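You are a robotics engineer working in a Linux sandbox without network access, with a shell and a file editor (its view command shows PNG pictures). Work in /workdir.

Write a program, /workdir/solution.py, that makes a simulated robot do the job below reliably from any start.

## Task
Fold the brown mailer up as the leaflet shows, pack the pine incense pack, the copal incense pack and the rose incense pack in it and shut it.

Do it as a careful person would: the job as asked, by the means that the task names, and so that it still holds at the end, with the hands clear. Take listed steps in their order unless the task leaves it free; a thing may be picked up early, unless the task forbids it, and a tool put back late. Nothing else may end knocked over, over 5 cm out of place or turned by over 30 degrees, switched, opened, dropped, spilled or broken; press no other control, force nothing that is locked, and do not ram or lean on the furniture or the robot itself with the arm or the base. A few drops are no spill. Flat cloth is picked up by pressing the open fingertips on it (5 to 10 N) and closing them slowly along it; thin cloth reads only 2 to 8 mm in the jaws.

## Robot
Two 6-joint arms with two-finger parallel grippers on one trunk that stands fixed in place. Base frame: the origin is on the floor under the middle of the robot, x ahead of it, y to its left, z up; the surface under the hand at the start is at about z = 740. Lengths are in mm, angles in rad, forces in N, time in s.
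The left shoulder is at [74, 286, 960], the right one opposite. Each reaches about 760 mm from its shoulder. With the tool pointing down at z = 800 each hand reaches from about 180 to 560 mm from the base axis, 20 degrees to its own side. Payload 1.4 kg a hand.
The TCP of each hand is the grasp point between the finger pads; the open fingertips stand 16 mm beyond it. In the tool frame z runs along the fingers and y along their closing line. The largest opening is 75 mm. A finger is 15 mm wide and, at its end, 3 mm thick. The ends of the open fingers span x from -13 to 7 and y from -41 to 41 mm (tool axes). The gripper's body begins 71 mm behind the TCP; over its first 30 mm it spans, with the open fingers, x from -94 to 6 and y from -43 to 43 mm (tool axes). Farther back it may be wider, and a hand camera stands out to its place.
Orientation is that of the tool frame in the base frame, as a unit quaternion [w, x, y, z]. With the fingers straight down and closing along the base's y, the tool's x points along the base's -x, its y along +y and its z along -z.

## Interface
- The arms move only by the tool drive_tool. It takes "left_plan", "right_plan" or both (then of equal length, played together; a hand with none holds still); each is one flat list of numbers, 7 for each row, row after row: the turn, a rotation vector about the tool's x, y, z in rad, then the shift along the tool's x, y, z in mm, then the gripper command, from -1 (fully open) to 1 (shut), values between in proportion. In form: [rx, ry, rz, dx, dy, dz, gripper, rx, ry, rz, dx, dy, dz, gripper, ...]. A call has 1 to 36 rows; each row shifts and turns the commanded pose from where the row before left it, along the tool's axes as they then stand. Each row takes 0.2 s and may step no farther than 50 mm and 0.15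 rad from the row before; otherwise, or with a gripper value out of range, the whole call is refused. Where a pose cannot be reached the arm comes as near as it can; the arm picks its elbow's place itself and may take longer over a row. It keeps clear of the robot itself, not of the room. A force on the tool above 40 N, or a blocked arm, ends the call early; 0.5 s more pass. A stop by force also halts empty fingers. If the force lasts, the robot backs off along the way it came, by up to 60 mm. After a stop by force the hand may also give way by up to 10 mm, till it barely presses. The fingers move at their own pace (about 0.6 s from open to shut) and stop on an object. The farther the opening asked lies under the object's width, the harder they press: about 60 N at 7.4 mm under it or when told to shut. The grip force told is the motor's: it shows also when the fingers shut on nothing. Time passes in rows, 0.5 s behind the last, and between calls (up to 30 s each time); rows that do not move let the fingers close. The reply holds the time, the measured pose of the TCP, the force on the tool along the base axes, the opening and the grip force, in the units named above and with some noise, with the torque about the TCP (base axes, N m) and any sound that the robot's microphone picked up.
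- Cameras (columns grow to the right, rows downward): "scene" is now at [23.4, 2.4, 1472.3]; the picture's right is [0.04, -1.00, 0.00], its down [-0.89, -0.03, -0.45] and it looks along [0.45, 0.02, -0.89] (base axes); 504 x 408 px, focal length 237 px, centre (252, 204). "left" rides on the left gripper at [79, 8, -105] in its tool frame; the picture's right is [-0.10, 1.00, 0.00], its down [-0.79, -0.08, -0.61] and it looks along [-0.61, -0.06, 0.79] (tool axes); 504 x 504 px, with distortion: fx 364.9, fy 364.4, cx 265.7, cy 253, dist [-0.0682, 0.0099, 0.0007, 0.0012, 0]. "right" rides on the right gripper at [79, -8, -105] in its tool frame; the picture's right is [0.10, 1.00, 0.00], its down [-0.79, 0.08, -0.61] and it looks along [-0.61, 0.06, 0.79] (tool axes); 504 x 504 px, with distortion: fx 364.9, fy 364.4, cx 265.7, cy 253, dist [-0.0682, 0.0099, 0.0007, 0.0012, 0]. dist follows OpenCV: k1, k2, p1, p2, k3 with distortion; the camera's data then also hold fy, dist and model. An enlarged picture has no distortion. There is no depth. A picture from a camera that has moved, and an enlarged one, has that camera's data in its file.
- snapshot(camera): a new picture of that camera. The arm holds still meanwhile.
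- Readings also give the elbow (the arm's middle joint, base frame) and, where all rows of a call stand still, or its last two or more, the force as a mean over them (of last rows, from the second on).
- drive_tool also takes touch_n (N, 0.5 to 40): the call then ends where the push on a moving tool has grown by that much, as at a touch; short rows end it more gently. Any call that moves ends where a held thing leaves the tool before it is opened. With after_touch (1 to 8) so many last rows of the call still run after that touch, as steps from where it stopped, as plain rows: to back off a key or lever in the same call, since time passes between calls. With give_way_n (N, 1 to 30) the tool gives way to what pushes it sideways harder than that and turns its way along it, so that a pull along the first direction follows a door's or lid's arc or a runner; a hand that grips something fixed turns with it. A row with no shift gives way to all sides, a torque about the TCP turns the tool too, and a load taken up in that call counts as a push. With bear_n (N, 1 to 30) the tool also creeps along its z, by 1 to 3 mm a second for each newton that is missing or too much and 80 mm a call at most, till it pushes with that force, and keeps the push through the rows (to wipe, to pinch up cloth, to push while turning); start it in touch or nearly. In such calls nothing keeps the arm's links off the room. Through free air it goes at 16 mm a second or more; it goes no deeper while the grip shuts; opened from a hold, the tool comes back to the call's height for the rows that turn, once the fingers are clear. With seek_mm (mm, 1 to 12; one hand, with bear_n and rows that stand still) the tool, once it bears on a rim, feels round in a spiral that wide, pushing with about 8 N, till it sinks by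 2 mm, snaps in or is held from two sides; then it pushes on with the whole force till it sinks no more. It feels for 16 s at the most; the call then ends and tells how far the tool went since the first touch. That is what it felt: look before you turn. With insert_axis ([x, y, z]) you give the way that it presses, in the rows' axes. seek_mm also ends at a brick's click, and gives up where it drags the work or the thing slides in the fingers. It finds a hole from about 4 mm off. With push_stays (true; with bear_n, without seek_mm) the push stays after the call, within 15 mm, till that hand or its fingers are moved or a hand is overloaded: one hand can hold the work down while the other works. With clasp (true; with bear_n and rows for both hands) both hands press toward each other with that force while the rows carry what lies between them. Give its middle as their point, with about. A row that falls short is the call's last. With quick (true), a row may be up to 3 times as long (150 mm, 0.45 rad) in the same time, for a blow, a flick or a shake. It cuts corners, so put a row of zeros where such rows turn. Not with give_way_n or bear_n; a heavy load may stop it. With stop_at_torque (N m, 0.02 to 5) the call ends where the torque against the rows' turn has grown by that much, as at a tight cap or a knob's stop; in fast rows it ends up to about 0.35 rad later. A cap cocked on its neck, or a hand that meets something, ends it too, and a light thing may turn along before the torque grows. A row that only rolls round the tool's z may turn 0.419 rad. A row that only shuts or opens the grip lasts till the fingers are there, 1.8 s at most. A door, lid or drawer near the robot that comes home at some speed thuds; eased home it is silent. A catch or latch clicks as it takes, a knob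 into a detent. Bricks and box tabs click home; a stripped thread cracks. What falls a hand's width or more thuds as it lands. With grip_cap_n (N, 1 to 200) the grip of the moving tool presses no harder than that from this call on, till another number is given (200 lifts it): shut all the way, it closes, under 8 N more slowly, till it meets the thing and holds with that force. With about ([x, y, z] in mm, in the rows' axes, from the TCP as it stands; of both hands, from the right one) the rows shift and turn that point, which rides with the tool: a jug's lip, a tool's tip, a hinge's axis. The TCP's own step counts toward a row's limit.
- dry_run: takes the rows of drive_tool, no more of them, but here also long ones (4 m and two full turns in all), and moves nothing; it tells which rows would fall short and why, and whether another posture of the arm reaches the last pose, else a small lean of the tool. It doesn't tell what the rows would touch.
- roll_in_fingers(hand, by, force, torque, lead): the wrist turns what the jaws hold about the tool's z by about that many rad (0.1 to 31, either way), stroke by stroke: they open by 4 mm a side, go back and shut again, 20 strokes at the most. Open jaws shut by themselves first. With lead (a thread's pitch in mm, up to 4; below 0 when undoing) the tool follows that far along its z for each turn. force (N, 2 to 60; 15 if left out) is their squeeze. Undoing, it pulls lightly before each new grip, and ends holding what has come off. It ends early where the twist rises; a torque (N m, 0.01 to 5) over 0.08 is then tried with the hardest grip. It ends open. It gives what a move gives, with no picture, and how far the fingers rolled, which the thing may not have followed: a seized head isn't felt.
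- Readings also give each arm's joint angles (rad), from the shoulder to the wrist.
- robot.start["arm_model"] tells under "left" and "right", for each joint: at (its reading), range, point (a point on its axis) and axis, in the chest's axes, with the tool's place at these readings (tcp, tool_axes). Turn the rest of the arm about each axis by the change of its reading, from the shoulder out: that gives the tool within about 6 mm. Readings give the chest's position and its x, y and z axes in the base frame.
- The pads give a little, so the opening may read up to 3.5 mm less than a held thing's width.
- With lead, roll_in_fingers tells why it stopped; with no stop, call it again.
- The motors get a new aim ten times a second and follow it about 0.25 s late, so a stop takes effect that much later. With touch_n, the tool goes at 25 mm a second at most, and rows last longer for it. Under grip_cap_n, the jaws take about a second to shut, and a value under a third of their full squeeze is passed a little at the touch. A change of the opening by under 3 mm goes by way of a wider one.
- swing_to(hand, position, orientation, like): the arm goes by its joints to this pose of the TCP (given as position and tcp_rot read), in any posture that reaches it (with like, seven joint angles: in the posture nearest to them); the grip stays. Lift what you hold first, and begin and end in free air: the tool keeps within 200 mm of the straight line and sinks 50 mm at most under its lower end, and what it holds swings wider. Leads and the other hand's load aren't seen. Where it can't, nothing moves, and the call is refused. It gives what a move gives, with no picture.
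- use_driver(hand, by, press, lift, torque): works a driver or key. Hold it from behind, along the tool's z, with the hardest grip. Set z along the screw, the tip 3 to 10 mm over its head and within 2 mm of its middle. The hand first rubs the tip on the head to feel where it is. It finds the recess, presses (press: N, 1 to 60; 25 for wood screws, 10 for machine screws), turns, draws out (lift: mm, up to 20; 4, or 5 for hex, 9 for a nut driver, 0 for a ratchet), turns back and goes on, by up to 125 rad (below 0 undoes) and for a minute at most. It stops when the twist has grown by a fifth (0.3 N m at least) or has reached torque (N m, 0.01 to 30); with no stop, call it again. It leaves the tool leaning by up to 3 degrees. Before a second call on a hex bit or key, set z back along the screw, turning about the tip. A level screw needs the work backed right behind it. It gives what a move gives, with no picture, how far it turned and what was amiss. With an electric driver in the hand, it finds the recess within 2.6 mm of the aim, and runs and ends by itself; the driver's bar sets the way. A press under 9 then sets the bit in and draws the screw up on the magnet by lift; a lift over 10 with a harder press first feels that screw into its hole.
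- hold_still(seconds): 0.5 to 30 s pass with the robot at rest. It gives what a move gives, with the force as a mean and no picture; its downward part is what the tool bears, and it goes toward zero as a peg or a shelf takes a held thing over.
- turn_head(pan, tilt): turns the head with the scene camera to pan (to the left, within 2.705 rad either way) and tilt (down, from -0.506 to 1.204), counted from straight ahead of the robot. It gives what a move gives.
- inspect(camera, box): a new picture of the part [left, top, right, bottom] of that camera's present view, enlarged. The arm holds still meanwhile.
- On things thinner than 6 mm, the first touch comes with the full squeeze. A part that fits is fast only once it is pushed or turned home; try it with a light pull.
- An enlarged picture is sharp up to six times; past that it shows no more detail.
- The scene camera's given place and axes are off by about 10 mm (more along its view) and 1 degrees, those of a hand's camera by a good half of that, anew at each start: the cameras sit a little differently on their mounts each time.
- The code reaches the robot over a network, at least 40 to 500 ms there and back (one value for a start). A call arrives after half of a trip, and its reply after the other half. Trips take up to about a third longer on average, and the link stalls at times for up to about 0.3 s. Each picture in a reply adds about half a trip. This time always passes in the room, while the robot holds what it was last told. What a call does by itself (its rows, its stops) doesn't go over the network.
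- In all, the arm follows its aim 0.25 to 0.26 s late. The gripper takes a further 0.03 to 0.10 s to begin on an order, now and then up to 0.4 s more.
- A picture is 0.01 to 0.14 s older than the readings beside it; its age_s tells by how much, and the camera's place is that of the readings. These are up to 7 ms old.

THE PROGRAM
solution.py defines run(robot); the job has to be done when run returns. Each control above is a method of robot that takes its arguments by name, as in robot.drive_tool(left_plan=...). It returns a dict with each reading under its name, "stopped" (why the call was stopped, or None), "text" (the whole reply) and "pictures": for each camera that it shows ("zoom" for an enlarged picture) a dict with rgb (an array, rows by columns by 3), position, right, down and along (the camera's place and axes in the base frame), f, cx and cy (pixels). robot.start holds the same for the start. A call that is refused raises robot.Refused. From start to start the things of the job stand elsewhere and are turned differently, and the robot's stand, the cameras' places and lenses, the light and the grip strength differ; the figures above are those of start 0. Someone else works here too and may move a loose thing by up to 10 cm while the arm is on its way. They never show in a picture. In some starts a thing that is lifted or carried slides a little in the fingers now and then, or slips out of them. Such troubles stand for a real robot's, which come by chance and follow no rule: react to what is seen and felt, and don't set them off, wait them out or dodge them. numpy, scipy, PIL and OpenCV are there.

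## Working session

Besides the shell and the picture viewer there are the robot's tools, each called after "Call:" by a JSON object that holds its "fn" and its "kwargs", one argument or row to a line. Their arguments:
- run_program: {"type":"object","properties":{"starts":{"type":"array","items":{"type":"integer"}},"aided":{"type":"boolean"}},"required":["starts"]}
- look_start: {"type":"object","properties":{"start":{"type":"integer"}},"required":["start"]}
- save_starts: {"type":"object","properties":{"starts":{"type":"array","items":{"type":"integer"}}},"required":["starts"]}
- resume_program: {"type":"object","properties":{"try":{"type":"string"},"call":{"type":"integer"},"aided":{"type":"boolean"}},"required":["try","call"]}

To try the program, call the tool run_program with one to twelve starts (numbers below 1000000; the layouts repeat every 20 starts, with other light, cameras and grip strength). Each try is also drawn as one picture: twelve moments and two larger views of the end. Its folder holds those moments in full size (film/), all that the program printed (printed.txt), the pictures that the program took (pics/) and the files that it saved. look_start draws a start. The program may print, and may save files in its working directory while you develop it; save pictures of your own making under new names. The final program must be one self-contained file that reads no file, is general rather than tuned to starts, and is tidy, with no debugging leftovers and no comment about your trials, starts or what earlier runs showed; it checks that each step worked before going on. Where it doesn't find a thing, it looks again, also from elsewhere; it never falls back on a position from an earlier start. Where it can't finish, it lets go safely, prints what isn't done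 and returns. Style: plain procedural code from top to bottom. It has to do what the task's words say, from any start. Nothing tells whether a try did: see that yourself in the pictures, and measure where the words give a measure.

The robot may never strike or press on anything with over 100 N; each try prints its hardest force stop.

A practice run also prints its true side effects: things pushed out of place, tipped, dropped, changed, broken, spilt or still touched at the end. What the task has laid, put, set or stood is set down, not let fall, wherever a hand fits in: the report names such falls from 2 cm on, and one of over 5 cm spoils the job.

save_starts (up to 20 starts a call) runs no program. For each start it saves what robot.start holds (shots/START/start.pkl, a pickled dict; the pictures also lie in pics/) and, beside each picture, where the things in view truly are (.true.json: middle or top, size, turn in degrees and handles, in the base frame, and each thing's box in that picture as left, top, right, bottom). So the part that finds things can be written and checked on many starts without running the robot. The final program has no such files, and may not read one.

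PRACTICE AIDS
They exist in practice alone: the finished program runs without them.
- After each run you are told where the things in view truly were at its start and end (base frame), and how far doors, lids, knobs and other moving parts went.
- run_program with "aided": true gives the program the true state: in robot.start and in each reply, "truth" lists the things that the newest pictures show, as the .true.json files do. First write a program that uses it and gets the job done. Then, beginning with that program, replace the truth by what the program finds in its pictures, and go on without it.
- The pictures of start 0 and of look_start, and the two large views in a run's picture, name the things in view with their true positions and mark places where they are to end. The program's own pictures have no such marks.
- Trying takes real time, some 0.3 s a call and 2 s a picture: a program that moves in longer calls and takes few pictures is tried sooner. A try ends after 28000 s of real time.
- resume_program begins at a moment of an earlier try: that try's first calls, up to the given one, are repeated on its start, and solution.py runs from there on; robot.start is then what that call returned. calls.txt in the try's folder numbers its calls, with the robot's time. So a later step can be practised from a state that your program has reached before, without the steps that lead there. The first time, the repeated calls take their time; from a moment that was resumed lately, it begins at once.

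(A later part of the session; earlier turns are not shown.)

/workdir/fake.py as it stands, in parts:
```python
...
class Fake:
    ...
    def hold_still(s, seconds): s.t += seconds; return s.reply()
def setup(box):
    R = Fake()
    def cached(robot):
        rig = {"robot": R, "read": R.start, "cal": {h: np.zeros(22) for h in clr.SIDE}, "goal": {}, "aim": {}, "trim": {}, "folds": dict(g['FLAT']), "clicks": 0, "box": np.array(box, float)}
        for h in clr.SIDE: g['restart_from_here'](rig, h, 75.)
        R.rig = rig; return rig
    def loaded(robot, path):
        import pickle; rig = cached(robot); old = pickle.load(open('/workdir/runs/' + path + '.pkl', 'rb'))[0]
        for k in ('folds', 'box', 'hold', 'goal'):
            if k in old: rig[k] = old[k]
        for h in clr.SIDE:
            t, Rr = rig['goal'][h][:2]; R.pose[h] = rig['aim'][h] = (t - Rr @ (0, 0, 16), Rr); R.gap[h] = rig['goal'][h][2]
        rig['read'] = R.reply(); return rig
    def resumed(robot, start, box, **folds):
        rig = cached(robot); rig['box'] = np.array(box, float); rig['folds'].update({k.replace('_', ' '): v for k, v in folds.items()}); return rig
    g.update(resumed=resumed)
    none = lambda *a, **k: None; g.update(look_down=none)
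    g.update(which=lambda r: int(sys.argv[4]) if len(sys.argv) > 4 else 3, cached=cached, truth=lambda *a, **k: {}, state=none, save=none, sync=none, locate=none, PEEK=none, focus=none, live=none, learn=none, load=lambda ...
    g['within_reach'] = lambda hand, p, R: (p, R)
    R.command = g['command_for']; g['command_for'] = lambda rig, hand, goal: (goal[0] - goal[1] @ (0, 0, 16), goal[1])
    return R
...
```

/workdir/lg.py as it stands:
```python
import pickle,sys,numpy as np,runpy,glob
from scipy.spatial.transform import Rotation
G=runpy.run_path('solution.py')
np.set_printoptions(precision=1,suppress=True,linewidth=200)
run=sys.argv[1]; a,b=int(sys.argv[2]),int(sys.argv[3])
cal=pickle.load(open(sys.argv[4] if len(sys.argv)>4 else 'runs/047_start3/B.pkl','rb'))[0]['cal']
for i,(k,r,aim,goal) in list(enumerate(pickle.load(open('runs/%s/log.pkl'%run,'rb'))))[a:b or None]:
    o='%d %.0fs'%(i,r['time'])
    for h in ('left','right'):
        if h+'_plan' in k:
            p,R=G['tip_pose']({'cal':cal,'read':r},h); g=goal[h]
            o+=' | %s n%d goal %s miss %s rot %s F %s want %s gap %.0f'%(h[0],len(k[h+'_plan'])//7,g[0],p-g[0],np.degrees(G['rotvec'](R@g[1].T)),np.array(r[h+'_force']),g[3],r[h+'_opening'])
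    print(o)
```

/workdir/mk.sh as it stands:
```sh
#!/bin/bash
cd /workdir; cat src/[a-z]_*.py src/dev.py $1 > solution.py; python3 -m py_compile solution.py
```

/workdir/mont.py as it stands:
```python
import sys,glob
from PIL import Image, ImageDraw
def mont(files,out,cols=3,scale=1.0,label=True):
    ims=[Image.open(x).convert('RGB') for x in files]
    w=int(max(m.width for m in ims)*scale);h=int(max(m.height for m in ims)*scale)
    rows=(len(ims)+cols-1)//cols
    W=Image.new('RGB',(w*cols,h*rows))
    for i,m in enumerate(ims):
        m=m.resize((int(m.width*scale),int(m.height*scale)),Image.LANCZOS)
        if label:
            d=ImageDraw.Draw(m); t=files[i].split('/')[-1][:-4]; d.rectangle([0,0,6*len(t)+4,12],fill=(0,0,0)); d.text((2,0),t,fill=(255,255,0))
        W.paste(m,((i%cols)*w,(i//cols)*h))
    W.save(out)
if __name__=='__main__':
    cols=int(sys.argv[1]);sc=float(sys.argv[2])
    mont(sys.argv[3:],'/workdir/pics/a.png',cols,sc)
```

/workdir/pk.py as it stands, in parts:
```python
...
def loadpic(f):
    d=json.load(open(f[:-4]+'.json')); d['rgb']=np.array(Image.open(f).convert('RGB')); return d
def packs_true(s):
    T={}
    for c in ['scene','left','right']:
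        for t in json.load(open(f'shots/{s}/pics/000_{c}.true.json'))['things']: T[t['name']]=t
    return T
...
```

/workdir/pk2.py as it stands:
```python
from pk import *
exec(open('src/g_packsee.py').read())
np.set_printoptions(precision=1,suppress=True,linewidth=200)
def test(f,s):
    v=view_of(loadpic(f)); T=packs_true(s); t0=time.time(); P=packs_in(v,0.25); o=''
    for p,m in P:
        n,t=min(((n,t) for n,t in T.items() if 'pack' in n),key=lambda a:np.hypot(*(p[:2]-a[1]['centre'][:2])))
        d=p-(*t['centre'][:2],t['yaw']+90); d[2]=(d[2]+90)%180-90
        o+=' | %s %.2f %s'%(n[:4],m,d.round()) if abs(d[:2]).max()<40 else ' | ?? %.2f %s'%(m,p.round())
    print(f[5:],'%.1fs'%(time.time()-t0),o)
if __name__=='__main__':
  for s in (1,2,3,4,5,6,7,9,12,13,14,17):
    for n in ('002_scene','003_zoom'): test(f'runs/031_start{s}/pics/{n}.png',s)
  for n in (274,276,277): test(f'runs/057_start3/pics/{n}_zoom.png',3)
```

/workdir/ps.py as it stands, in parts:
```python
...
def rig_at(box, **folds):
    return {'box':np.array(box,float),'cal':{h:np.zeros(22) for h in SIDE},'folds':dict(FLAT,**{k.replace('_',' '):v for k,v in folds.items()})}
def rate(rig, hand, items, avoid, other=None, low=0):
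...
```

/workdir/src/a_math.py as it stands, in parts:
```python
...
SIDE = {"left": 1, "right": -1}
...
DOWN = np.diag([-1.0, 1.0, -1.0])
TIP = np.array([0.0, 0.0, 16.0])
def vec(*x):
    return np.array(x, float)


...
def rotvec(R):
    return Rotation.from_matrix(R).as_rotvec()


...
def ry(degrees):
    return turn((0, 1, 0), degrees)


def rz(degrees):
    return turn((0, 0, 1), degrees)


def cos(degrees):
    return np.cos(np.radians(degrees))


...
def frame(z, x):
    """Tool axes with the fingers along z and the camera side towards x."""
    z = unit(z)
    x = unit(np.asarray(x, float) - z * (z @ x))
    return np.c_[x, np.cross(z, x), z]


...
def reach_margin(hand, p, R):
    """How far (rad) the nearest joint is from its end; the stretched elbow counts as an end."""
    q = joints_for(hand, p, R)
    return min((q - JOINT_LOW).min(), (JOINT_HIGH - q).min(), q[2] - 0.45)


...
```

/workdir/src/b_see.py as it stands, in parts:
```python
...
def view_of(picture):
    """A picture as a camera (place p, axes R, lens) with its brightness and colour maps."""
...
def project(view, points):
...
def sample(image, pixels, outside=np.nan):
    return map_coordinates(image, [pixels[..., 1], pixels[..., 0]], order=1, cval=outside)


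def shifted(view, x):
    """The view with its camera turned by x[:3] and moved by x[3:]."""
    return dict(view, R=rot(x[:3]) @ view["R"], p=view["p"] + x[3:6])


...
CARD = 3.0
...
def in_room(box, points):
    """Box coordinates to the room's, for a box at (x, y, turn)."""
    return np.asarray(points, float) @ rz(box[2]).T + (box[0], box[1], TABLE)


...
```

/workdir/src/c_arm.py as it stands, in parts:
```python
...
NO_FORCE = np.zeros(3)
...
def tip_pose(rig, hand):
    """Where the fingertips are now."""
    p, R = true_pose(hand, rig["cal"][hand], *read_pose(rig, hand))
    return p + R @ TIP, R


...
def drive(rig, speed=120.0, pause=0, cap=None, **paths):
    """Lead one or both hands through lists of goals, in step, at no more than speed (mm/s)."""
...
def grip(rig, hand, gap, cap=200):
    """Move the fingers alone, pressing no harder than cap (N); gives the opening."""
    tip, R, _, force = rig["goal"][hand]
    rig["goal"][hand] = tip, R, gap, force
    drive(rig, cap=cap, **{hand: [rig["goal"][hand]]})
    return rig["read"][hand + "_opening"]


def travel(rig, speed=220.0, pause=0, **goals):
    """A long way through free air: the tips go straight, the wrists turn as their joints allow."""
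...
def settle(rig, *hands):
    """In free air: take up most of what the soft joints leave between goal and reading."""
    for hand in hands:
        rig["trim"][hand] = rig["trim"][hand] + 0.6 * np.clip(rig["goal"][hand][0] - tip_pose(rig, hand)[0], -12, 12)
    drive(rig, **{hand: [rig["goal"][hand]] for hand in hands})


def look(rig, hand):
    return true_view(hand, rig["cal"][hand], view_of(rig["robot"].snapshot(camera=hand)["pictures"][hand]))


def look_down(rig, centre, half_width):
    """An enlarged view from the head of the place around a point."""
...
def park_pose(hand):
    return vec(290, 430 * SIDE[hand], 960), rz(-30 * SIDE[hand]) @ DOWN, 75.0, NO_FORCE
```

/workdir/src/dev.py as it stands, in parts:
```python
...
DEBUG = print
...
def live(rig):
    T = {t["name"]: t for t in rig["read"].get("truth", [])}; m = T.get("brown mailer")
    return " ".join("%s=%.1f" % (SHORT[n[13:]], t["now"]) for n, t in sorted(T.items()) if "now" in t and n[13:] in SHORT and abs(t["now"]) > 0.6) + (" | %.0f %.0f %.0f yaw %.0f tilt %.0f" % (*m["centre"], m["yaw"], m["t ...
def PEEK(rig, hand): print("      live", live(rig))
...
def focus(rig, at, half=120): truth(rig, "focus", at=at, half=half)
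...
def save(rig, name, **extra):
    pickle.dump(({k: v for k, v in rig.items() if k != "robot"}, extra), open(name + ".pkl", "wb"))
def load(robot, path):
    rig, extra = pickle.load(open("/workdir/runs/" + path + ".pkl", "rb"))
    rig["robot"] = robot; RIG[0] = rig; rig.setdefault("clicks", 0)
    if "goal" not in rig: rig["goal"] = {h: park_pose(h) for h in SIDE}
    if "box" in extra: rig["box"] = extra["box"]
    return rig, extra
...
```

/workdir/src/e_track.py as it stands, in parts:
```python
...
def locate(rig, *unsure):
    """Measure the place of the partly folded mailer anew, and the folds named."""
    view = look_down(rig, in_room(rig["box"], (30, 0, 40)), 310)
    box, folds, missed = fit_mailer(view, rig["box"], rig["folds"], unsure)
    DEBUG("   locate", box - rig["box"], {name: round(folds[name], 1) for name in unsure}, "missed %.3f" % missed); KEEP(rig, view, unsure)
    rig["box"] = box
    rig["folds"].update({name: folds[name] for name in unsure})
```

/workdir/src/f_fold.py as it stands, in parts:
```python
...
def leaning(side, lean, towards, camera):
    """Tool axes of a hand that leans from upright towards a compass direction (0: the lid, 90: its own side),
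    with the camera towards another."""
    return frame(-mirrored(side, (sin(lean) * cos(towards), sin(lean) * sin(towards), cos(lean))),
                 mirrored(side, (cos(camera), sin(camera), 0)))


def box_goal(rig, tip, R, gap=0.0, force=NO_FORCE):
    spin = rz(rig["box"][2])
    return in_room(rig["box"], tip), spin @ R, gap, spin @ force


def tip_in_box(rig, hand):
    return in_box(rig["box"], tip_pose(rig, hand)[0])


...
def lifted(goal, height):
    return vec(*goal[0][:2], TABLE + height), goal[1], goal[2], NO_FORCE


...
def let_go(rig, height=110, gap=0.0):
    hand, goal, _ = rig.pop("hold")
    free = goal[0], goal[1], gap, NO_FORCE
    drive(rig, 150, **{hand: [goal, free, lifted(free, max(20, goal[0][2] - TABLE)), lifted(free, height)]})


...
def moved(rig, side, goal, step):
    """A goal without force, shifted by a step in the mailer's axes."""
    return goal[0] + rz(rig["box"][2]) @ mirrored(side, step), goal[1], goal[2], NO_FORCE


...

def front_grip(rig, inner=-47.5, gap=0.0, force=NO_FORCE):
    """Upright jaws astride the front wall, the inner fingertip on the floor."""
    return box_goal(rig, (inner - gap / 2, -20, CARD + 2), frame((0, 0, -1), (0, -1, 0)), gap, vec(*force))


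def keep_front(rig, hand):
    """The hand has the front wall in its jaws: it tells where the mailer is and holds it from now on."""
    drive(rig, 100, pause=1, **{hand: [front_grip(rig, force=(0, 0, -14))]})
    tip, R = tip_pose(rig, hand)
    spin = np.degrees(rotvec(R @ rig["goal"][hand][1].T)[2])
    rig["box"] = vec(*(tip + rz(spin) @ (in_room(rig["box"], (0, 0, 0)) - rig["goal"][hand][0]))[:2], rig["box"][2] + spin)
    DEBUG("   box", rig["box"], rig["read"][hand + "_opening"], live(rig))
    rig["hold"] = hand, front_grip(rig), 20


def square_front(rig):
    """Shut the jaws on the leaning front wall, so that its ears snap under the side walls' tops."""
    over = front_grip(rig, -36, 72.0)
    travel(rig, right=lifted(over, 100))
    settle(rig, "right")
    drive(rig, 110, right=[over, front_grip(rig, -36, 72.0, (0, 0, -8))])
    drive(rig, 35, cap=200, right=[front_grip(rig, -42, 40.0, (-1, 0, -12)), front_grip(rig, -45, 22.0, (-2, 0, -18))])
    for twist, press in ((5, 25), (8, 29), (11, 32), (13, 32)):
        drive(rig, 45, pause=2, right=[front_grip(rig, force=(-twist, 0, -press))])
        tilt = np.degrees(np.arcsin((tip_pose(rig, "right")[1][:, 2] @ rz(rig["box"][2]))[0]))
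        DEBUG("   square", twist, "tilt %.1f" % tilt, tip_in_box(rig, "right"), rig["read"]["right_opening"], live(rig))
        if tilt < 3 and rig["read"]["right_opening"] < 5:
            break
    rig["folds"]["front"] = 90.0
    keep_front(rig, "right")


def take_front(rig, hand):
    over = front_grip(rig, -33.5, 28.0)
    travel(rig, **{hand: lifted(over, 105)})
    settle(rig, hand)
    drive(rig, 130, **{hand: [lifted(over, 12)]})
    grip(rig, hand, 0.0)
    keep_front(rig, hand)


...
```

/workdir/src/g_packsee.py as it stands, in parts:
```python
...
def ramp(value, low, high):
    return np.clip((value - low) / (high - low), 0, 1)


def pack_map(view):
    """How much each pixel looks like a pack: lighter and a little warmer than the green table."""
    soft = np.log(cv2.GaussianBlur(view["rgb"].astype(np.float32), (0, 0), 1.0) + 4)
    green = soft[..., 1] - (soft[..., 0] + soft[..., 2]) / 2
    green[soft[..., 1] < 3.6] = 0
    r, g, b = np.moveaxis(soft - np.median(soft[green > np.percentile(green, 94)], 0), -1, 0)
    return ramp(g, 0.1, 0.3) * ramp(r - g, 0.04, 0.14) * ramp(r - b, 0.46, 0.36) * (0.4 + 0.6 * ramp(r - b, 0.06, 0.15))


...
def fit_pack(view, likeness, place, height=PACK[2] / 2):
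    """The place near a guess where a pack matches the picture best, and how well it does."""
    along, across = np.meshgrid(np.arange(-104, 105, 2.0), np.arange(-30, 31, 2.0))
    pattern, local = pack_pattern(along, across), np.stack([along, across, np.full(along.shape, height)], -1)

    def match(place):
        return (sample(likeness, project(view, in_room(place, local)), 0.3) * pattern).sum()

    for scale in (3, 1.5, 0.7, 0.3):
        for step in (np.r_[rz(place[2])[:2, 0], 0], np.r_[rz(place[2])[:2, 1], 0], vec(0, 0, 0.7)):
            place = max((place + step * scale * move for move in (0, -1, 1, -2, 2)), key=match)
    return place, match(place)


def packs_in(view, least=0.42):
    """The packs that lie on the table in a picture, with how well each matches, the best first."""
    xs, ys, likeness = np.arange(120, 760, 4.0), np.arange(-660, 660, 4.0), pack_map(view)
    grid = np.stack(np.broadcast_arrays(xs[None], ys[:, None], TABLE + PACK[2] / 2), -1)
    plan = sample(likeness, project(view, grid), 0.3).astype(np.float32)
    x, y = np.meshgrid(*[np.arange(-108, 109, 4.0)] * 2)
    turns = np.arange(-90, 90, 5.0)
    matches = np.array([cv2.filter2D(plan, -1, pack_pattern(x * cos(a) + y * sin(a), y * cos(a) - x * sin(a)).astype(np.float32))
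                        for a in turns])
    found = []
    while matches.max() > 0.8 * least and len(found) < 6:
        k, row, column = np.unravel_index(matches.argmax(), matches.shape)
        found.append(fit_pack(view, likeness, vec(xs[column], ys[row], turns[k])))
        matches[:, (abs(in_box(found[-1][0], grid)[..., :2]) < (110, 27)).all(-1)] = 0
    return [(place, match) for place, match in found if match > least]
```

```bash
cd /workdir && python3 - <<'EOF'
s=open('src/g_packsee.py').read()
s=s.replace('''            place = max((place + step * scale * move for move in (0, -1, 1, -2, 2)), key=match)
    return place, match(place)
''','''            place = max((place + step * scale * move for move in (0, -1, 1, -2, 2)), key=match)
    seen, body = sample(likeness, project(view, in_room(place, local)), 0.3), pattern > 0
    sides = [seen[~body & side].mean() for side in (along > 88, along < -88, across > 20, across < -20)]
    return place, (match(place) + seen[body].mean() - max(sides)) / 2
''').replace('''    return [(place, match) for place, match in found if match > least]''','''    return sorted([(place, match) for place, match in found if match > least], key=lambda pack: -pack[1])''').replace("len(found) < 6","len(found) < 8")
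s=s.replace("(0.4 + 0.6 * ramp(r - b, 0.06, 0.15))","(0.3 + 0.7 * ramp(r - b, 0.08, 0.18))")
open('src/g_packsee.py','w').write(s)
s=open('pk2.py').read()
s=s.replace("o+=' | %s %.2f %s'%(n[:4],m,d.round()) if abs(d[:2]).max()<40 else ' | ?? %.2f %s'%(m,p.round())","o+=' %s %.2f'%(n[:4],m) if abs(d[:2]).max()<55 else ' ?? %.2f'%m")
open('pk2.py','w').write(s)
EOF
python3 pk2.py | cut -c1-110
```

```text
031_start1/pics/002_scene.png 0.3s  pine 0.64 rose 0.62 copa 0.55 ?? 0.44 ?? 0.42 ?? 0.28
031_start1/pics/003_zoom.png 0.2s  copa 0.53 pine 0.49 ?? 0.45 ?? 0.38 ?? 0.35 ?? 0.33 ?? 0.32 ?? 0.29
031_start2/pics/002_scene.png 0.2s  rose 0.90 copa 0.74 pine 0.64 ?? 0.48 ?? 0.26
031_start2/pics/003_zoom.png 0.2s  rose 0.84 copa 0.70 ?? 0.42 ?? 0.40 rose 0.36
031_start3/pics/002_scene.png 0.2s  rose 0.75 pine 0.67 copa 0.67 ?? 0.47 ?? 0.35
031_start3/pics/003_zoom.png 0.2s  copa 0.73 rose 0.71 pine 0.53 ?? 0.50 ?? 0.40 ?? 0.36 ?? 0.27
031_start4/pics/002_scene.png 0.2s  copa 0.68 rose 0.65 pine 0.64 ?? 0.50 ?? 0.30
031_start4/pics/003_zoom.png 0.2s  rose 0.78 copa 0.75 pine 0.58 ?? 0.53 ?? 0.37 ?? 0.31 ?? 0.27 ?? 0.26
031_start5/pics/002_scene.png 0.2s  rose 0.85 copa 0.66 pine 0.65 ?? 0.40 ?? 0.37
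031_start5/pics/003_zoom.png 0.2s  pine 0.78 copa 0.72 ?? 0.42 ?? 0.34 ?? 0.30 ?? 0.29 ?? 0.25
031_start6/pics/002_scene.png 0.2s  rose 0.81 pine 0.65 copa 0.61 ?? 0.43 ?? 0.28
031_start6/pics/003_zoom.png 0.2s  rose 0.78 copa 0.63 ?? 0.53 ?? 0.38 pine 0.37 ?? 0.35 ?? 0.34 ?? 0.27
031_start7/pics/002_scene.png 0.3s  rose 0.72 pine 0.61 copa 0.60 ?? 0.52 ?? 0.26
031_start7/pics/003_zoom.png 0.3s  rose 0.73 copa 0.58 ?? 0.53 ?? 0.40 ?? 0.33 ?? 0.29 ?? 0.28
031_start9/pics/002_scene.png 0.3s  rose 0.86 copa 0.68 pine 0.66 ?? 0.43 ?? 0.41 ?? 0.25
031_start9/pics/003_zoom.png 0.3s  rose 0.82 copa 0.72 ?? 0.44 ?? 0.41 rose 0.32 ?? 0.32 ?? 0.27
031_start12/pics/002_scene.png 0.3s  rose 0.82 pine 0.80 copa 0.64 ?? 0.47 ?? 0.38 ?? 0.27
031_start12/pics/003_zoom.png 0.3s  rose 0.92 copa 0.73 ?? 0.46 ?? 0.35 ?? 0.33 ?? 0.30 ?? 0.26 rose 0.26
031_start13/pics/002_scene.png 0.3s  rose 0.81 pine 0.65 copa 0.61 ?? 0.42 ?? 0.42
031_start13/pics/003_zoom.png 0.3s  rose 0.73 copa 0.64 ?? 0.43 ?? 0.40 ?? 0.31 ?? 0.29 rose 0.27
031_start14/pics/002_scene.png 0.3s  rose 0.87 copa 0.71 pine 0.60 ?? 0.37 ?? 0.30 ?? 0.29
031_start14/pics/003_zoom.png 0.2s  copa 0.75 rose 0.67 ?? 0.43 pine 0.40 ?? 0.33 ?? 0.30 ?? 0.29 ?? 0.27
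031_start17/pics/002_scene.png 0.3s  pine 0.75 rose 0.73 copa 0.73 ?? 0.51 ?? 0.40 ?? 0.25
031_start17/pics/003_zoom.png 0.3s  copa 0.76 rose 0.76 ?? 0.48 ?? 0.38 ?? 0.33 ?? 0.29
057_start3/pics/274_zoom.png 0.3s  copa 0.74 pine 0.73 rose 0.56 ?? 0.43 ?? 0.39
057_start3/pics/276_zoom.png 0.3s  rose 0.78 copa 0.57 ?? 0.26
057_start3/pics/277_zoom.png 0.2s  pine 0.78
```

```bash
cd /workdir && cat > t.py <<'EOF'
from ps import *
T={s+"_"+n:90 for s in SIDE for n in ("outer","top","inner","front_ear","back_ear")}
for box in ((360,30,-90),(360,60,-90),(360,0,-90)):
    rig=rig_at(box,front=90,back=90,**T); f=rig['folds']; print(box)
    for hand,z,leans in (('left',44,(10,14,18,22)),('right',15,(0,))):
      for lean in leans:
        R=ry(-lean)@frame((0,0,-1),(0,-1,0))
        it=[(box_goal(rig,(3,0,h),R,42.),f) for h in (z,70,100)]
        print(' ',hand,lean,{k:round(v) for k,v in rate(rig,hand,it,['lid','tuck','left wing','right wing']).items()},round(rate(rig,hand,it[:1],['front','back'])['avoid']))
import pickle,runpy
from pk import loadpic
rig=pickle.load(open('runs/057_start3/sq.pkl','rb'))[0]
exec(open('src/g_packsee.py').read())
for n in (274,276,277):
    print([(p.round(),round(m,2)) for p,m in packs_in(shifted(view_of(loadpic(f'runs/057_start3/pics/{n}_zoom.png')),rig['scene']))])
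print(rig['box'])
EOF
python3 t.py; python3 - <<'EOF'
import sys; sys.path.insert(0,'/workdir')
import os; os.chdir('/workdir')
from pk import *
for s in range(20):
    T=packs_true(s); r=T.get('parts rack') or T.get('mould wall'); t=T.get('blue t-shirt'); m=T['brown mailer']
    print(s,[int(x) for x in m['centre'][:2]],int(m['yaw']+90),r and (r['name'],r['centre'][:2],r['yaw']),t and t['centre'][:2])
EOF
```

```text
(360, 30, -90)
  left 10 {'plate': 92, 'reach': 73, 'table': 66, 'avoid': -4, 'arms': 99, 'pack': 99} 11
  left 14 {'plate': 92, 'reach': 81, 'table': 63, 'avoid': 9, 'arms': 99, 'pack': 98} 7
  left 18 {'plate': 92, 'reach': 88, 'table': 61, 'avoid': 19, 'arms': 99, 'pack': 93} 3
  left 22 {'plate': 92, 'reach': 96, 'table': 58, 'avoid': 24, 'arms': 99, 'pack': 92} -1
  right 0 {'plate': 92, 'reach': 38, 'table': 42, 'avoid': 0, 'arms': 99, 'pack': 84} 1
(360, 60, -90)
  left 10 {'plate': 92, 'reach': 76, 'table': 66, 'avoid': 0, 'arms': 99, 'pack': 99} 11
  left 14 {'plate': 92, 'reach': 83, 'table': 63, 'avoid': 13, 'arms': 99, 'pack': 98} 7
  left 18 {'plate': 92, 'reach': 89, 'table': 61, 'avoid': 19, 'arms': 99, 'pack': 93} 3
  left 22 {'plate': 92, 'reach': 96, 'table': 58, 'avoid': 24, 'arms': 99, 'pack': 92} -1
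  right 0 {'plate': 92, 'reach': 25, 'table': 42, 'avoid': 0, 'arms': 99, 'pack': 84} 1
(360, 0, -90)
  left 10 {'plate': 92, 'reach': 68, 'table': 66, 'avoid': -7, 'arms': 99, 'pack': 99} 11
  left 14 {'plate': 92, 'reach': 77, 'table': 63, 'avoid': 6, 'arms': 99, 'pack': 98} 7
  left 18 {'plate': 92, 'reach': 86, 'table': 61, 'avoid': 19, 'arms': 99, 'pack': 93} 3
  left 22 {'plate': 92, 'reach': 95, 'table': 58, 'avoid': 24, 'arms': 99, 'pack': 92} -1
  right 0 {'plate': 92, 'reach': 46, 'table': 42, 'avoid': 0, 'arms': 99, 'pack': 84} 1
[(array([456., 314.,  18.]), np.float64(0.72)), (array([ 542., -224.,   12.]), np.float64(0.72)), (array([ 406., -307.,    0.]), np.float64(0.56)), (array([693., 220.,  70.]), np.float64(0.42))]
[(array([ 405., -311.,    3.]), np.float64(0.78)), (array([ 539., -225.,   13.]), np.float64(0.57))]
[(array([459., 316.,  18.]), np.float64(0.77))]
[361.6  34.2 -89.4]
0 [307, -18] 1 None None
1 [293, 69] -8 None None
2 [278, -76] -28 None None
3 [362, -10] -3 ('mould wall', [315.0, -455.0], -90.0) [489.0, 640.0]
4 [353, -4] 1 ('parts rack', [420.0, -455.0], -90.0) None
5 [337, 71] 26 None None
6 [357, 61] -5 ('parts rack', [420.0, -405.0], -90.0) None
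7 [365, 4] -3 ('parts rack', [420.0, -455.0], -90.0) None
8 [307, 23] 10 None None
9 [303, -95] 0 None None
10 [315, -61] 2 None None
11 [309, 12] 15 ('parts rack', [420.0, -455.0], -90.0) None
12 [238, -99] 4 None None
13 [332, -113] -20 None None
14 [305, 37] 4 None None
15 [265, -24] -5 None None
16 [318, -62] 11 ('mould wall', [377.0, -455.0], -90.0) None
17 [315, -191] 14 None None
18 [314, 29] 11 ('mould wall', [408.0, -455.0], -90.0) None
19 [312, -91] 1 None None
```

```bash
cd /workdir
python3 - <<'EOF'
s=open('src/f_fold.py').read()
i=s.index('def front_grip(')
s=s[:i]+'''def front_grip(rig, inner=-47.5, gap=0.0, force=NO_FORCE):
    """Upright jaws astride the front wall, the inner fingertip on the floor."""
    return box_goal(rig, (inner - gap / 2, 20, CARD + 2), frame((0, 0, -1), (0, 1, 0)), gap, vec(*force))


def keep_front(rig, hand):
    """The hand has the front wall in its jaws: it tells where the mailer is and holds it from now on."""
    drive(rig, 100, pause=1, **{hand: [front_grip(rig, force=(0, 0, -14))]})
    tip, R = tip_pose(rig, hand)
    spin = np.degrees(rotvec(R @ rig["goal"][hand][1].T)[2])
    rig["box"] = vec(*(tip + rz(spin) @ (in_room(rig["box"], (0, 0, 0)) - rig["goal"][hand][0]))[:2], rig["box"][2] + spin)
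    DEBUG("   box", rig["box"], rig["read"][hand + "_opening"], live(rig))
    rig["hold"] = hand, front_grip(rig), 20


def square_front(rig):
    """Shut the jaws on the leaning front wall, so that its ears snap under the side walls' tops."""
    over = front_grip(rig, -36, 72.0)
    travel(rig, left=lifted(over, 100))
    settle(rig, "left")
    drive(rig, 110, left=[over, front_grip(rig, -36, 72.0, (0, 0, -8))])
    drive(rig, 35, cap=200, left=[front_grip(rig, -42, 40.0, (-1, 0, -12)), front_grip(rig, -45, 22.0, (-2, 0, -18))])
    for twist, press in ((5, 25), (8, 29), (11, 32), (13, 32)):
        drive(rig, 45, pause=2, left=[front_grip(rig, force=(-twist, 0, -press))])
        tilt = np.degrees(np.arcsin((tip_pose(rig, "left")[1][:, 2] @ rz(rig["box"][2]))[0]))
        DEBUG("   square", twist, "tilt %.1f" % tilt, tip_in_box(rig, "left"), rig["read"]["left_opening"], live(rig))
        if tilt < 3 and rig["read"]["left_opening"] < 5:
            break
    rig["folds"]["front"] = 90.0
    keep_front(rig, "left")


def take_front(rig, hand):
    over = front_grip(rig, -33.5, 28.0)
    travel(rig, **{hand: lifted(over, 100)})
    settle(rig, hand)
    drive(rig, 130, **{hand: [lifted(over, 12)]})
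    grip(rig, hand, 0.0)
    keep_front(rig, hand)


def carry(rig, target):
    """Carry the tray by its front wall to a place (x, y, turn)."""
    hand, start = rig["hold"][0], rig["box"]
    way = [lifted(front_grip({"box": start + (target - start) * share}), CARD + 9) for share in np.linspace(0, 1, 7)]
    drive(rig, 110, **{hand: way})
    settle(rig, hand)
    rig["box"] = np.array(target, float)
    keep_front(rig, hand)


def over_lid(rig, u, gap):
    """The left hand above the upright lid of the mailer that is turned to the left."""
    return in_room(rig["box"], (u, 10, 252)), ry(-24) @ DOWN, gap, NO_FORCE


def square_back(rig):
    """With the lid to the left, push the back wall upright until its ears snap under the side walls' tops."""
    def pusher(u, force=0):
        return box_goal(rig, (u, -5, 63), leaning("left", 82, 4, 77), 0.0, vec(-force, 0, 0))

    start = 62 + 63 / np.tan(np.radians(rig["folds"]["back"] - 6))
    behind = max(start + 70, 80 + 228 * cos(rig["folds"]["back"] - 6))
    drive(rig, 220, left=[over_lid(rig, behind, 0.0)])
    travel(rig, left=lifted(pusher(behind), 130))
    drive(rig, 160, left=[lifted(pusher(behind - 20), 70), pusher(start + 10)])
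    settle(rig, "left")
    drive(rig, 70, left=[pusher(start), pusher(68, 4)], right=[front_grip(rig, force=(0, 0, -28))])
    for force in (13, 18, 22, 26, 30):
        drive(rig, 70, pause=1, left=[pusher(54, force)], right=[front_grip(rig, force=(0.2 * force, 0, -28))])
        width = (tip_in_box(rig, "left") - tip_in_box(rig, "right"))[0]
        DEBUG("   square", force, "width %.1f" % width, tip_in_box(rig, "left"), tip_in_box(rig, "right"), live(rig))
        if width < 100:
            break
    rig["folds"]["back"] = 90.0
    drive(rig, 160, left=[pusher(56), pusher(90), lifted(pusher(130), 130)], right=[front_grip(rig, force=(0, 0, -14))])
'''
open('src/f_fold.py','w').write(s)
open('src/h_pack.py','w').write('''

# ---------------------------------------------------------------- packing

PACK_GRIP = 14.0


def over_pack(hand, place, height, gap, back=0.0):
    """Jaws across a pack, the camera on the robot's side; the hand leans back as far as its reach asks."""
    heading = (place[2] + 20 * SIDE[hand] + 90) % 180 - 90 - 20 * SIDE[hand]
    spot = vec(*place[:2], heading)
    for lean in range(0, 60, 4):
        R = rz(heading) @ ry(-lean) @ DOWN
        if min(reach_margin(hand, in_room(spot, (0, 0, z)) - R @ TIP, R) for z in (5, 90)) > 0.1:
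            break
    return in_room(spot, (-back, 0, height)), R, gap, NO_FORCE


def pick_pack(rig, hand, place):
    travel(rig, pause=1, **{hand: over_pack(hand, place, 90, 62.0, 45)})
    view = look(rig, hand)
    seen, match = fit_pack(view, pack_map(view), place)
    DEBUG("   pack", place, seen - place, "%.2f" % match)
    drive(rig, 160, **{hand: [over_pack(hand, seen, 30, 62.0)]})
    settle(rig, hand)
    drive(rig, 100, **{hand: [over_pack(hand, seen, 4, 62.0)]})
    width = grip(rig, hand, 0.0, PACK_GRIP)
    DEBUG("   width", width, tip_pose(rig, hand)[0] - rig["goal"][hand][0])
    drive(rig, 140, pause=1, **{hand: [over_pack(hand, seen, 95, 0.0)]})
    look(rig, hand)


def put_pack(rig, hand, layer):
    lean, u = (2, -2) if hand == "left" else (14, 5)

    def inside(height, gap):
        return box_goal(rig, (u, 0, height), ry(-lean) @ frame((0, 0, -1), (0, 1, 0)), gap)

    low = CARD + 4 + PACK[2] * layer + (9, 8, 4)[layer]
    if hand == "left":
        drive(rig, 200, left=[over_lid(rig, 120, 0.0), over_lid(rig, -15, 0.0)])
    else:
        drive(rig, 200, right=[lifted(inside(100, 0.0), 100)])
    drive(rig, 160, **{hand: [moved(rig, "left", inside(100, 0.0), (-4, 0, 0))]})
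    settle(rig, hand)
    look(rig, hand)
    drive(rig, 90, **{hand: [inside(low, 0.0)]})
    DEBUG("   put", tip_in_box(rig, hand), rig["read"][hand + "_opening"], live(rig))
    grip(rig, hand, 43.0)
    drive(rig, 120, **{hand: [inside(100, 43.0)]})
''')
EOF
cat > e.py <<'EOF'
def main(robot):
    rig, _ = load(robot, "056_start3/sq"); rig["read"] = robot.hold_still(seconds=0.5)
    focus(rig, (0, 0, 40), 130)
    take_front(rig, "left")
    carry(rig, vec(360, -25, 90))
    let_go(rig, gap=26.0)
    drive(rig, 220, left=[over_lid(rig, -20, 0.0), over_lid(rig, 150, 0.0)])
    take_front(rig, "right")
    square_back(rig)
    let_go(rig, gap=26.0)
    travel(rig, **{hand: park_pose(hand) for hand in SIDE}); locate(rig, "back", "lid")
    rig["read"] = robot.hold_still(seconds=0.5); PEEK(rig, 0); save(rig, "sq")
    packs = sorted([p for p, m in packs_in(look_down(rig, vec(400, 0, 740), 480))[:3]], key=lambda p: -p[1]) if "truth" in rig["read"] else [vec(459,316,18), vec(540,-225,12), vec(405,-311,2)]
    for k, place in enumerate(packs):
        hand = "left" if k == 0 else "right"
        pick_pack(rig, hand, place)
        put_pack(rig, hand, k)
        if k == 0: drive(rig, 220, left=[over_lid(rig, -15, 43.0), over_lid(rig, 150, 43.0)])
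        travel(rig, **{hand: park_pose(hand)}); locate(rig, "lid")
    rig["read"] = robot.hold_still(seconds=0.5); PEEK(rig, 0); save(rig, "packed")
EOF
./mk.sh e.py; sed -i 's/g.update(look_down=none)/g.update(look_down=none, look=none, pack_map=none, fit_pack=lambda v, l, p, *a: (p, 1.0))/' fake.py;  python3 fake.py | grep -v '/front'
```

```text
  ?? carry:1185 main:1443 | lpanel -2 j5/tuck @14/15
  ?? carry:1186 main:1443 | lpanel -2 j5/tuck @0/1
  ?? put_pack:1324 main:1455 | lpanel 2 finger87/lid @0/4
fake ok, 112 s, 68 calls
```

Call:
{"fn": "resume_program", "kwargs": {
  "try": "056_start3",
  "call": 200,
  "aided": true
}}

```text
start 3: the program ran to its end; ended at 448 s after 83 calls; force stops 0; side effects: none; picture: runs/058_start3/film.png
truly, at the start (base frame, mm): brown mailer middle [362.0, -10.0, 741.0], turned -93.0 degrees; pine incense pack middle [450.0, 313.0, 748.0], turned -72.0 degrees; brown mailer inside top [366.0, -10.0, 743.0], turned -93.0 degrees; copal incense pack middle [530.0, -226.0, 748.0], turned -79.0 degrees; rose incense pack middle [392.0, -311.0, 748.0], turned -89.0 degrees; brown mailer right inner wall middle [352.0, -236.0, 741.0], turned to -0.0 degrees (shut 90.0, open 0.0); brown mailer right wall top middle [353.0, -198.0, 741.0], turned to -0.0 degrees (shut 90.0, open 0.0); brown mailer right outer wall middle [355.0, -159.0, 741.0], turned to -0.0 degrees (shut 90.0, open 0.0); brown mailer right back ear middle [437.0, -145.0, 741.0], turned to 0.0 degrees (shut 90.0, open 0.0); brown mailer right front ear middle [275.0, -137.0, 741.0], turned to -0.0 degrees (shut 90.0, open 0.0); brown mailer right lid wing middle [519.0, -145.0, 741.0], turned to 0.0 degrees (shut 90.0, open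 0.0); mould wall middle [377.0, -455.0, 763.0], turned -90.0 degrees; blue t-shirt middle [489.0, 640.0, 742.0], its own corners (two of the hem, then the upper outer ends) [[229.0, 822.0, 742.0], [229.0, 458.0, 743.0], [616.0, 365.0, 743.0], [616.0, 915.0, 743.0]], the middle of its top edge [713.0, 640.0, 742.0], 100% lying open; mould wall middle [346.0, -455.0, 763.0], turned -90.0 degrees; mould wall middle [408.0, -455.0, 763.0], turned -90.0 degrees; mould wall middle [315.0, -455.0, 763.0], turned -90.0 degrees
truly, at the end (base frame, mm): brown mailer middle [194.0, -62.0, 815.0], turned 78.0 degrees; pine incense pack middle [327.0, 56.0, 748.0], turned -101.0 degrees; brown mailer inside top [197.0, -62.0, 818.0], turned 78.0 degrees; copal incense pack middle [529.0, -239.0, 748.0], turned -83.0 degrees; rose incense pack middle [362.0, -58.0, 790.0], turned -98.0 degrees; mould wall middle [315.0, -457.0, 763.0], turned -90.0 degrees; mould wall middle [346.0, -456.0, 763.0], turned -90.0 degrees; mould wall middle [377.0, -460.0, 763.0], turned -90.0 degrees; mould wall middle [408.0, -455.0, 763.0], turned -90.0 degrees; rammer middle [446.0, -455.0, 771.0], turned -90.0 degrees; parts rack middle [420.0, -455.0, 749.0], turned -90.0 degrees; brown mailer left lid wing middle [288.0, -212.0, 804.0], turned to -7.6 degrees (shut 90.0, open 0.0); rammer middle [486.0, -455.0, 771.0], turned -90.0 degrees; brown mailer left outer wall middle [202.0, -179.0, 799.0], turned to 89.7 degrees (shut 90.0, open 0.0); rammer middle [526.0, -455.0, 771.0], turned -90.0 degrees; blue t-shirt middle [489.0, 640.0, 742.0], its own corners (two of the hem, then the upper outer ends) [[229.0, 822.0, 742.0], [229.0, 458.0, 743.0], [616.0, 365.0, 743.0], [616.0, 915.0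, 743.0]], the middle of its top edge [713.0, 640.0, 742.0], 100% lying open
truly, parts that move: brown mailer right inner wall turns from 90 (shut) to 0 (open) degrees: -0 at the start, -0 to 103.6 on the way, 103.6 at the end; brown mailer right wall top turns from 90 (shut) to 0 (open) degrees: -0 at the start, -0 to 77.2 on the way, 75.6 at the end; brown mailer right outer wall turns from 90 (shut) to 0 (open) degrees: -0 at the start, -0 to 90.3 on the way, 89.8 at the end; brown mailer right back ear turns from 90 (shut) to 0 (open) degrees: 0 at the start, 0 to 89.9 on the way, 89.4 at the end; brown mailer right front ear turns from 90 (shut) to 0 (open) degrees: -0 at the start, -0 to 89.4 on the way, 89.4 at the end; brown mailer right lid wing turns from 90 (shut) to 0 (open) degrees: 0 at the start, -38.4 to 0 on the way, -11.3 at the end; brown mailer left lid wing turns from 90 (shut) to 0 (open) degrees: -8.3 at the start, -8.3 to -7.6 on the way, -7.6 at the end; brown mailer left wall top turns from 90 (shut) to 0 (open) degrees: 81.3 at the start, 80.1 to 81.3 on the way, 80.1 at the end
focus | Lw=-8.3 Lt=81.3 Rt=77.2 | 361 -4 741 yaw -91 tilt 0
   box [367.7  -1.2  -0.1] 2.2 B=76.4 F=90.4 Lbe=89.3 Lfe=89.4 Li=98.0 Lo=89.6 Lt=81.3 Rfe=89.4 Ri=102.1 Ro=89.7 Rt=77.2 | 358 -4 742 yaw -91 tilt 0
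   box [359.1 -22.9  89.7] 2.2 B=76.4 F=90.0 Lbe=89.3 Lfe=89.4 Li=98.1 Lo=89.6 Lt=81.3 Rfe=89.4 Ri=102.1 Ro=89.7 Rt=77.1 | 350 -24 742 yaw -1 tilt 1
   box [362.3 -21.   89.6] 2.2 B=76.3 F=89.9 Lbe=89.3 Lfe=89.4 Li=98.1 Lo=89.6 Lt=81.3 Rfe=89.4 Ri=102.1 Ro=89.7 TUCK=-1.0 | 349 -21 742 yaw -1 tilt 0
   square 13 width 105.6 [57.7 -1.5 65.9] [-47.9  20.7  12. ] B=77.0 F=91.1 Lbe=89.3 Lfe=89.4 Li=98.1 Lo=89.6 Lt=81.3 Rbe=89.4 Rfe=89.4 Ri=102.3 | 349 -21 744 yaw -1 tilt 3
   square 18 width 98.0 [49.8 -0.5 66.8] [-48.2  21.3  10.9] B=84.4 F=91.1 Lbe=89.4 Lfe=89.4 Li=98.5 Lo=89.6 Lt=80.8 Rbe=89.4 Rfe=89.4 Ri=102.3 | 349 -22 744 yaw -1 tilt 3
   locate [-3.4 -1.4  0.1] {'back': np.float64(89.6), 'lid': np.float64(3.0)} missed 0.000
      live F=91.0 TUCK=-1.0 | 349 -23 741 yaw -1 tilt 0
   pack [456.2 315.3  18.4] [ 1.4 -0.8  0. ] 0.78
   width 35.6 [ 0.7  1.8 -0.1]
   put [-2.5 -2.5 15.6] 35.6 B=91.1 F=90.8 Lbe=89.4 Li=98.6 Lo=89.7 Lt=80.8 Rbe=89.4 Ri=102.3 Ro=89.7 Rt=76.9 | 360 -134 812 yaw 7 tilt 112
   locate [ 48.  -10.    2.2] {'lid': np.float64(3.0)} missed 1.000
   pack [ 542.2 -224.3   12.1] [10.3  1.5  1.3] 0.14
   width 0.0 [ 9.3 -1.1 12.6]
   put [11.4 -7.4 49.9] 0.0 B=90.0 F=90.5 Lw=-7.7 Lt=80.3 LID=4.1 Rbe=89.4 Ri=103.3 Rw=-10.5 Ro=89.8 Rt=76.0 TUCK=-5.1 | 241 -57 844 yaw 67 tilt 121
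   locate [-64.6 -30.8 -21.4] {'lid': np.float64(3.2)} missed 0.169
   pack [ 405.5 -311.1    2.3] [-0.5  7.   3.6] 0.78
   width 35.6 [ 2.2  0.9 -0.8]
   put [13.2 -7.7 57.3] 35.9 B=91.1 F=90.4 Lw=-7.6 Lt=80.1 LID=6.1 Rbe=89.4 Ri=103.6 Rw=-11.3 Ro=89.8 Rt=75.7 TUCK=-4.0 | 195 -61 816 yaw 78 tilt 117
   locate [-44.5  23.8  -5.3] {'lid': np.float64(82.7)} missed 0.249
      live Li=99.2 Lw=-7.6 Lo=89.7 Lt=80.1 | 194 -62 815 yaw 78 tilt 116
```

```bash
cd /workdir && ls runs/058_start3/pics runs/058_start3/film; python3 mont.py 3 1.0 $(ls runs/058_start3/pics/*.png | sed -n 3,8p); python3 lg.py 058_start3 21 38 runs/057_start3/sq.pkl | cut -c1-200
```

```text
runs/058_start3/film:
00_327s.png
01_344s.png
02_344s.png
03_362s.png
04_382s.png
05_382s.png
06_402s.png
07_402s.png
08_425s.png
09_448s.png
10_448s.png
11_448s.png

runs/058_start3/pics:
247_zoom.json
247_zoom.png
275_zoom.json
275_zoom.png
277_zoom.json
277_zoom.png
279_left.json
279_left.png
286_left.json
286_left.png
290_left.json
290_left.png
297_zoom.json
297_zoom.png
299_right.json
299_right.png
305_right.json
305_right.png
309_right.json
309_right.png
315_zoom.json
315_zoom.png
317_right.json
317_right.png
323_right.json
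323_right.png
327_right.json
327_right.png
332_zoom.json
332_zoom.png
21 367s | l n3 goal [367.7  32.9 803. ] miss [-4.6 -4.2  3.8] rot [-0.2 -0.7 -1.5] F [-1.2  8.   3.8] want [ -0.1 -18.    0. ] gap 0 | r n3 goal [341.9 -68.4 745. ] miss [-1.3 -0.7  5.9] rot [-0.4  1.
22 369s | l n7 goal [368.3 108.9 870. ] miss [-2.6 -1.8 -4.9] rot [0.9 0.2 0. ] F [-0.9 -0.5 -1.5] want [0. 0. 0.] gap 0 | r n7 goal [341.9 -68.4 745. ] miss [-0.1 -1.4  8.4] rot [-0.3  0.8  0.2] F [-
23 372s | r n8 goal [341.9 -68.4 850. ] miss [-0.2  0.3 -2.6] rot [ 0.2  0.8 -0.2] F [-0.3 -0.3 -2. ] want [0. 0. 0.] gap 26
24 375s | l n15 goal [290. 430. 960.] miss [-1.9 -2.   1.2] rot [ 0.4 -0.5  0.1] F [ 1.7 -0.9  0. ] want [0. 0. 0.] gap 75 | r n15 goal [ 290. -430.  960.] miss [ 1.6  1.4 -0.5] rot [ 0.2 -0.1 -0.2] F
25 380s | l n10 goal [413.5 301.1 830. ] miss [-1.6  2.3  1.6] rot [ 0.3 -0.2  0.2] F [-5.3 -1.3 -1. ] want [0. 0. 0.] gap 62
26 382s | l n3 goal [457.6 314.5 770. ] miss [-2.2  0.1  2.7] rot [0.3 0.  0.2] F [-4.6 -1.2 -0.2] want [0. 0. 0.] gap 62
27 382s | l n1 goal [457.6 314.5 770. ] miss [0.1 0.3 0.4] rot [ 0.3 -0.1  0.2] F [-3.2 -0.4  0.6] want [0. 0. 0.] gap 62
28 384s | l n2 goal [457.6 314.5 744. ] miss [2.2 0.6 2.1] rot [ 0.4 -0.3  0.1] F [-0.5 -0.2  0.2] want [0. 0. 0.] gap 62
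29 386s | l n1 goal [457.6 314.5 744. ] miss [ 0.7  1.8 -0.1] rot [ 0.5 -0.3  0.1] F [-0.6  0.5  0. ] want [0. 0. 0.] gap 36
30 388s | l n5 goal [457.6 314.5 835. ] miss [-1.2  1.2 -6.5] rot [0.6 0.3 0.1] F [-0.2  0.5 -1.7] want [0. 0. 0.] gap 36
31 391s | l n12 goal [348.8 -37.4 992. ] miss [-0.8  2.6 -5.4] rot [ 0.6 -0.1  0. ] F [-3.8  6.5 -4.6] want [0. 0. 0.] gap 36
32 392s | l n5 goal [358.9 -28.4 840. ] miss [ 0.   1.9 -4.9] rot [ 0.8 -0.6  0.2] F [-1.5  0.   0.1] want [0. 0. 0.] gap 36
33 393s | l n1 goal [358.9 -28.4 840. ] miss [ 0.5  0.5 -3.6] rot [ 0.9 -0.6  0.2] F [ 0.1 -0.1 -1.8] want [0. 0. 0.] gap 36
34 395s | l n5 goal [358.9 -24.4 756. ] miss [ 2.5 -0.6 -0.4] rot [ 0.5 -0.9  0.2] F [-0.8  0.5  1.4] want [0. 0. 0.] gap 36
35 396s | l n1 goal [358.9 -24.4 756. ] miss [ 2.2 -0.6 -0.2] rot [ 0.5 -0.9  0.2] F [-0.9 -0.1  0.8] want [0. 0. 0.] gap 43
36 398s | l n4 goal [358.9 -24.4 840. ] miss [-1.1  0.6 -6.9] rot [ 1.2 -0.2 -0. ] F [ 2.1 -1.  -2.2] want [0. 0. 0.] gap 43
37 400s | l n8 goal [349.8 127.6 992. ] miss [ 0.9 -0.4 -0.1] rot [ 0.7 -0.1  0.5] F [ 4.  -3.6  2.6] want [0. 0. 0.] gap 43
```

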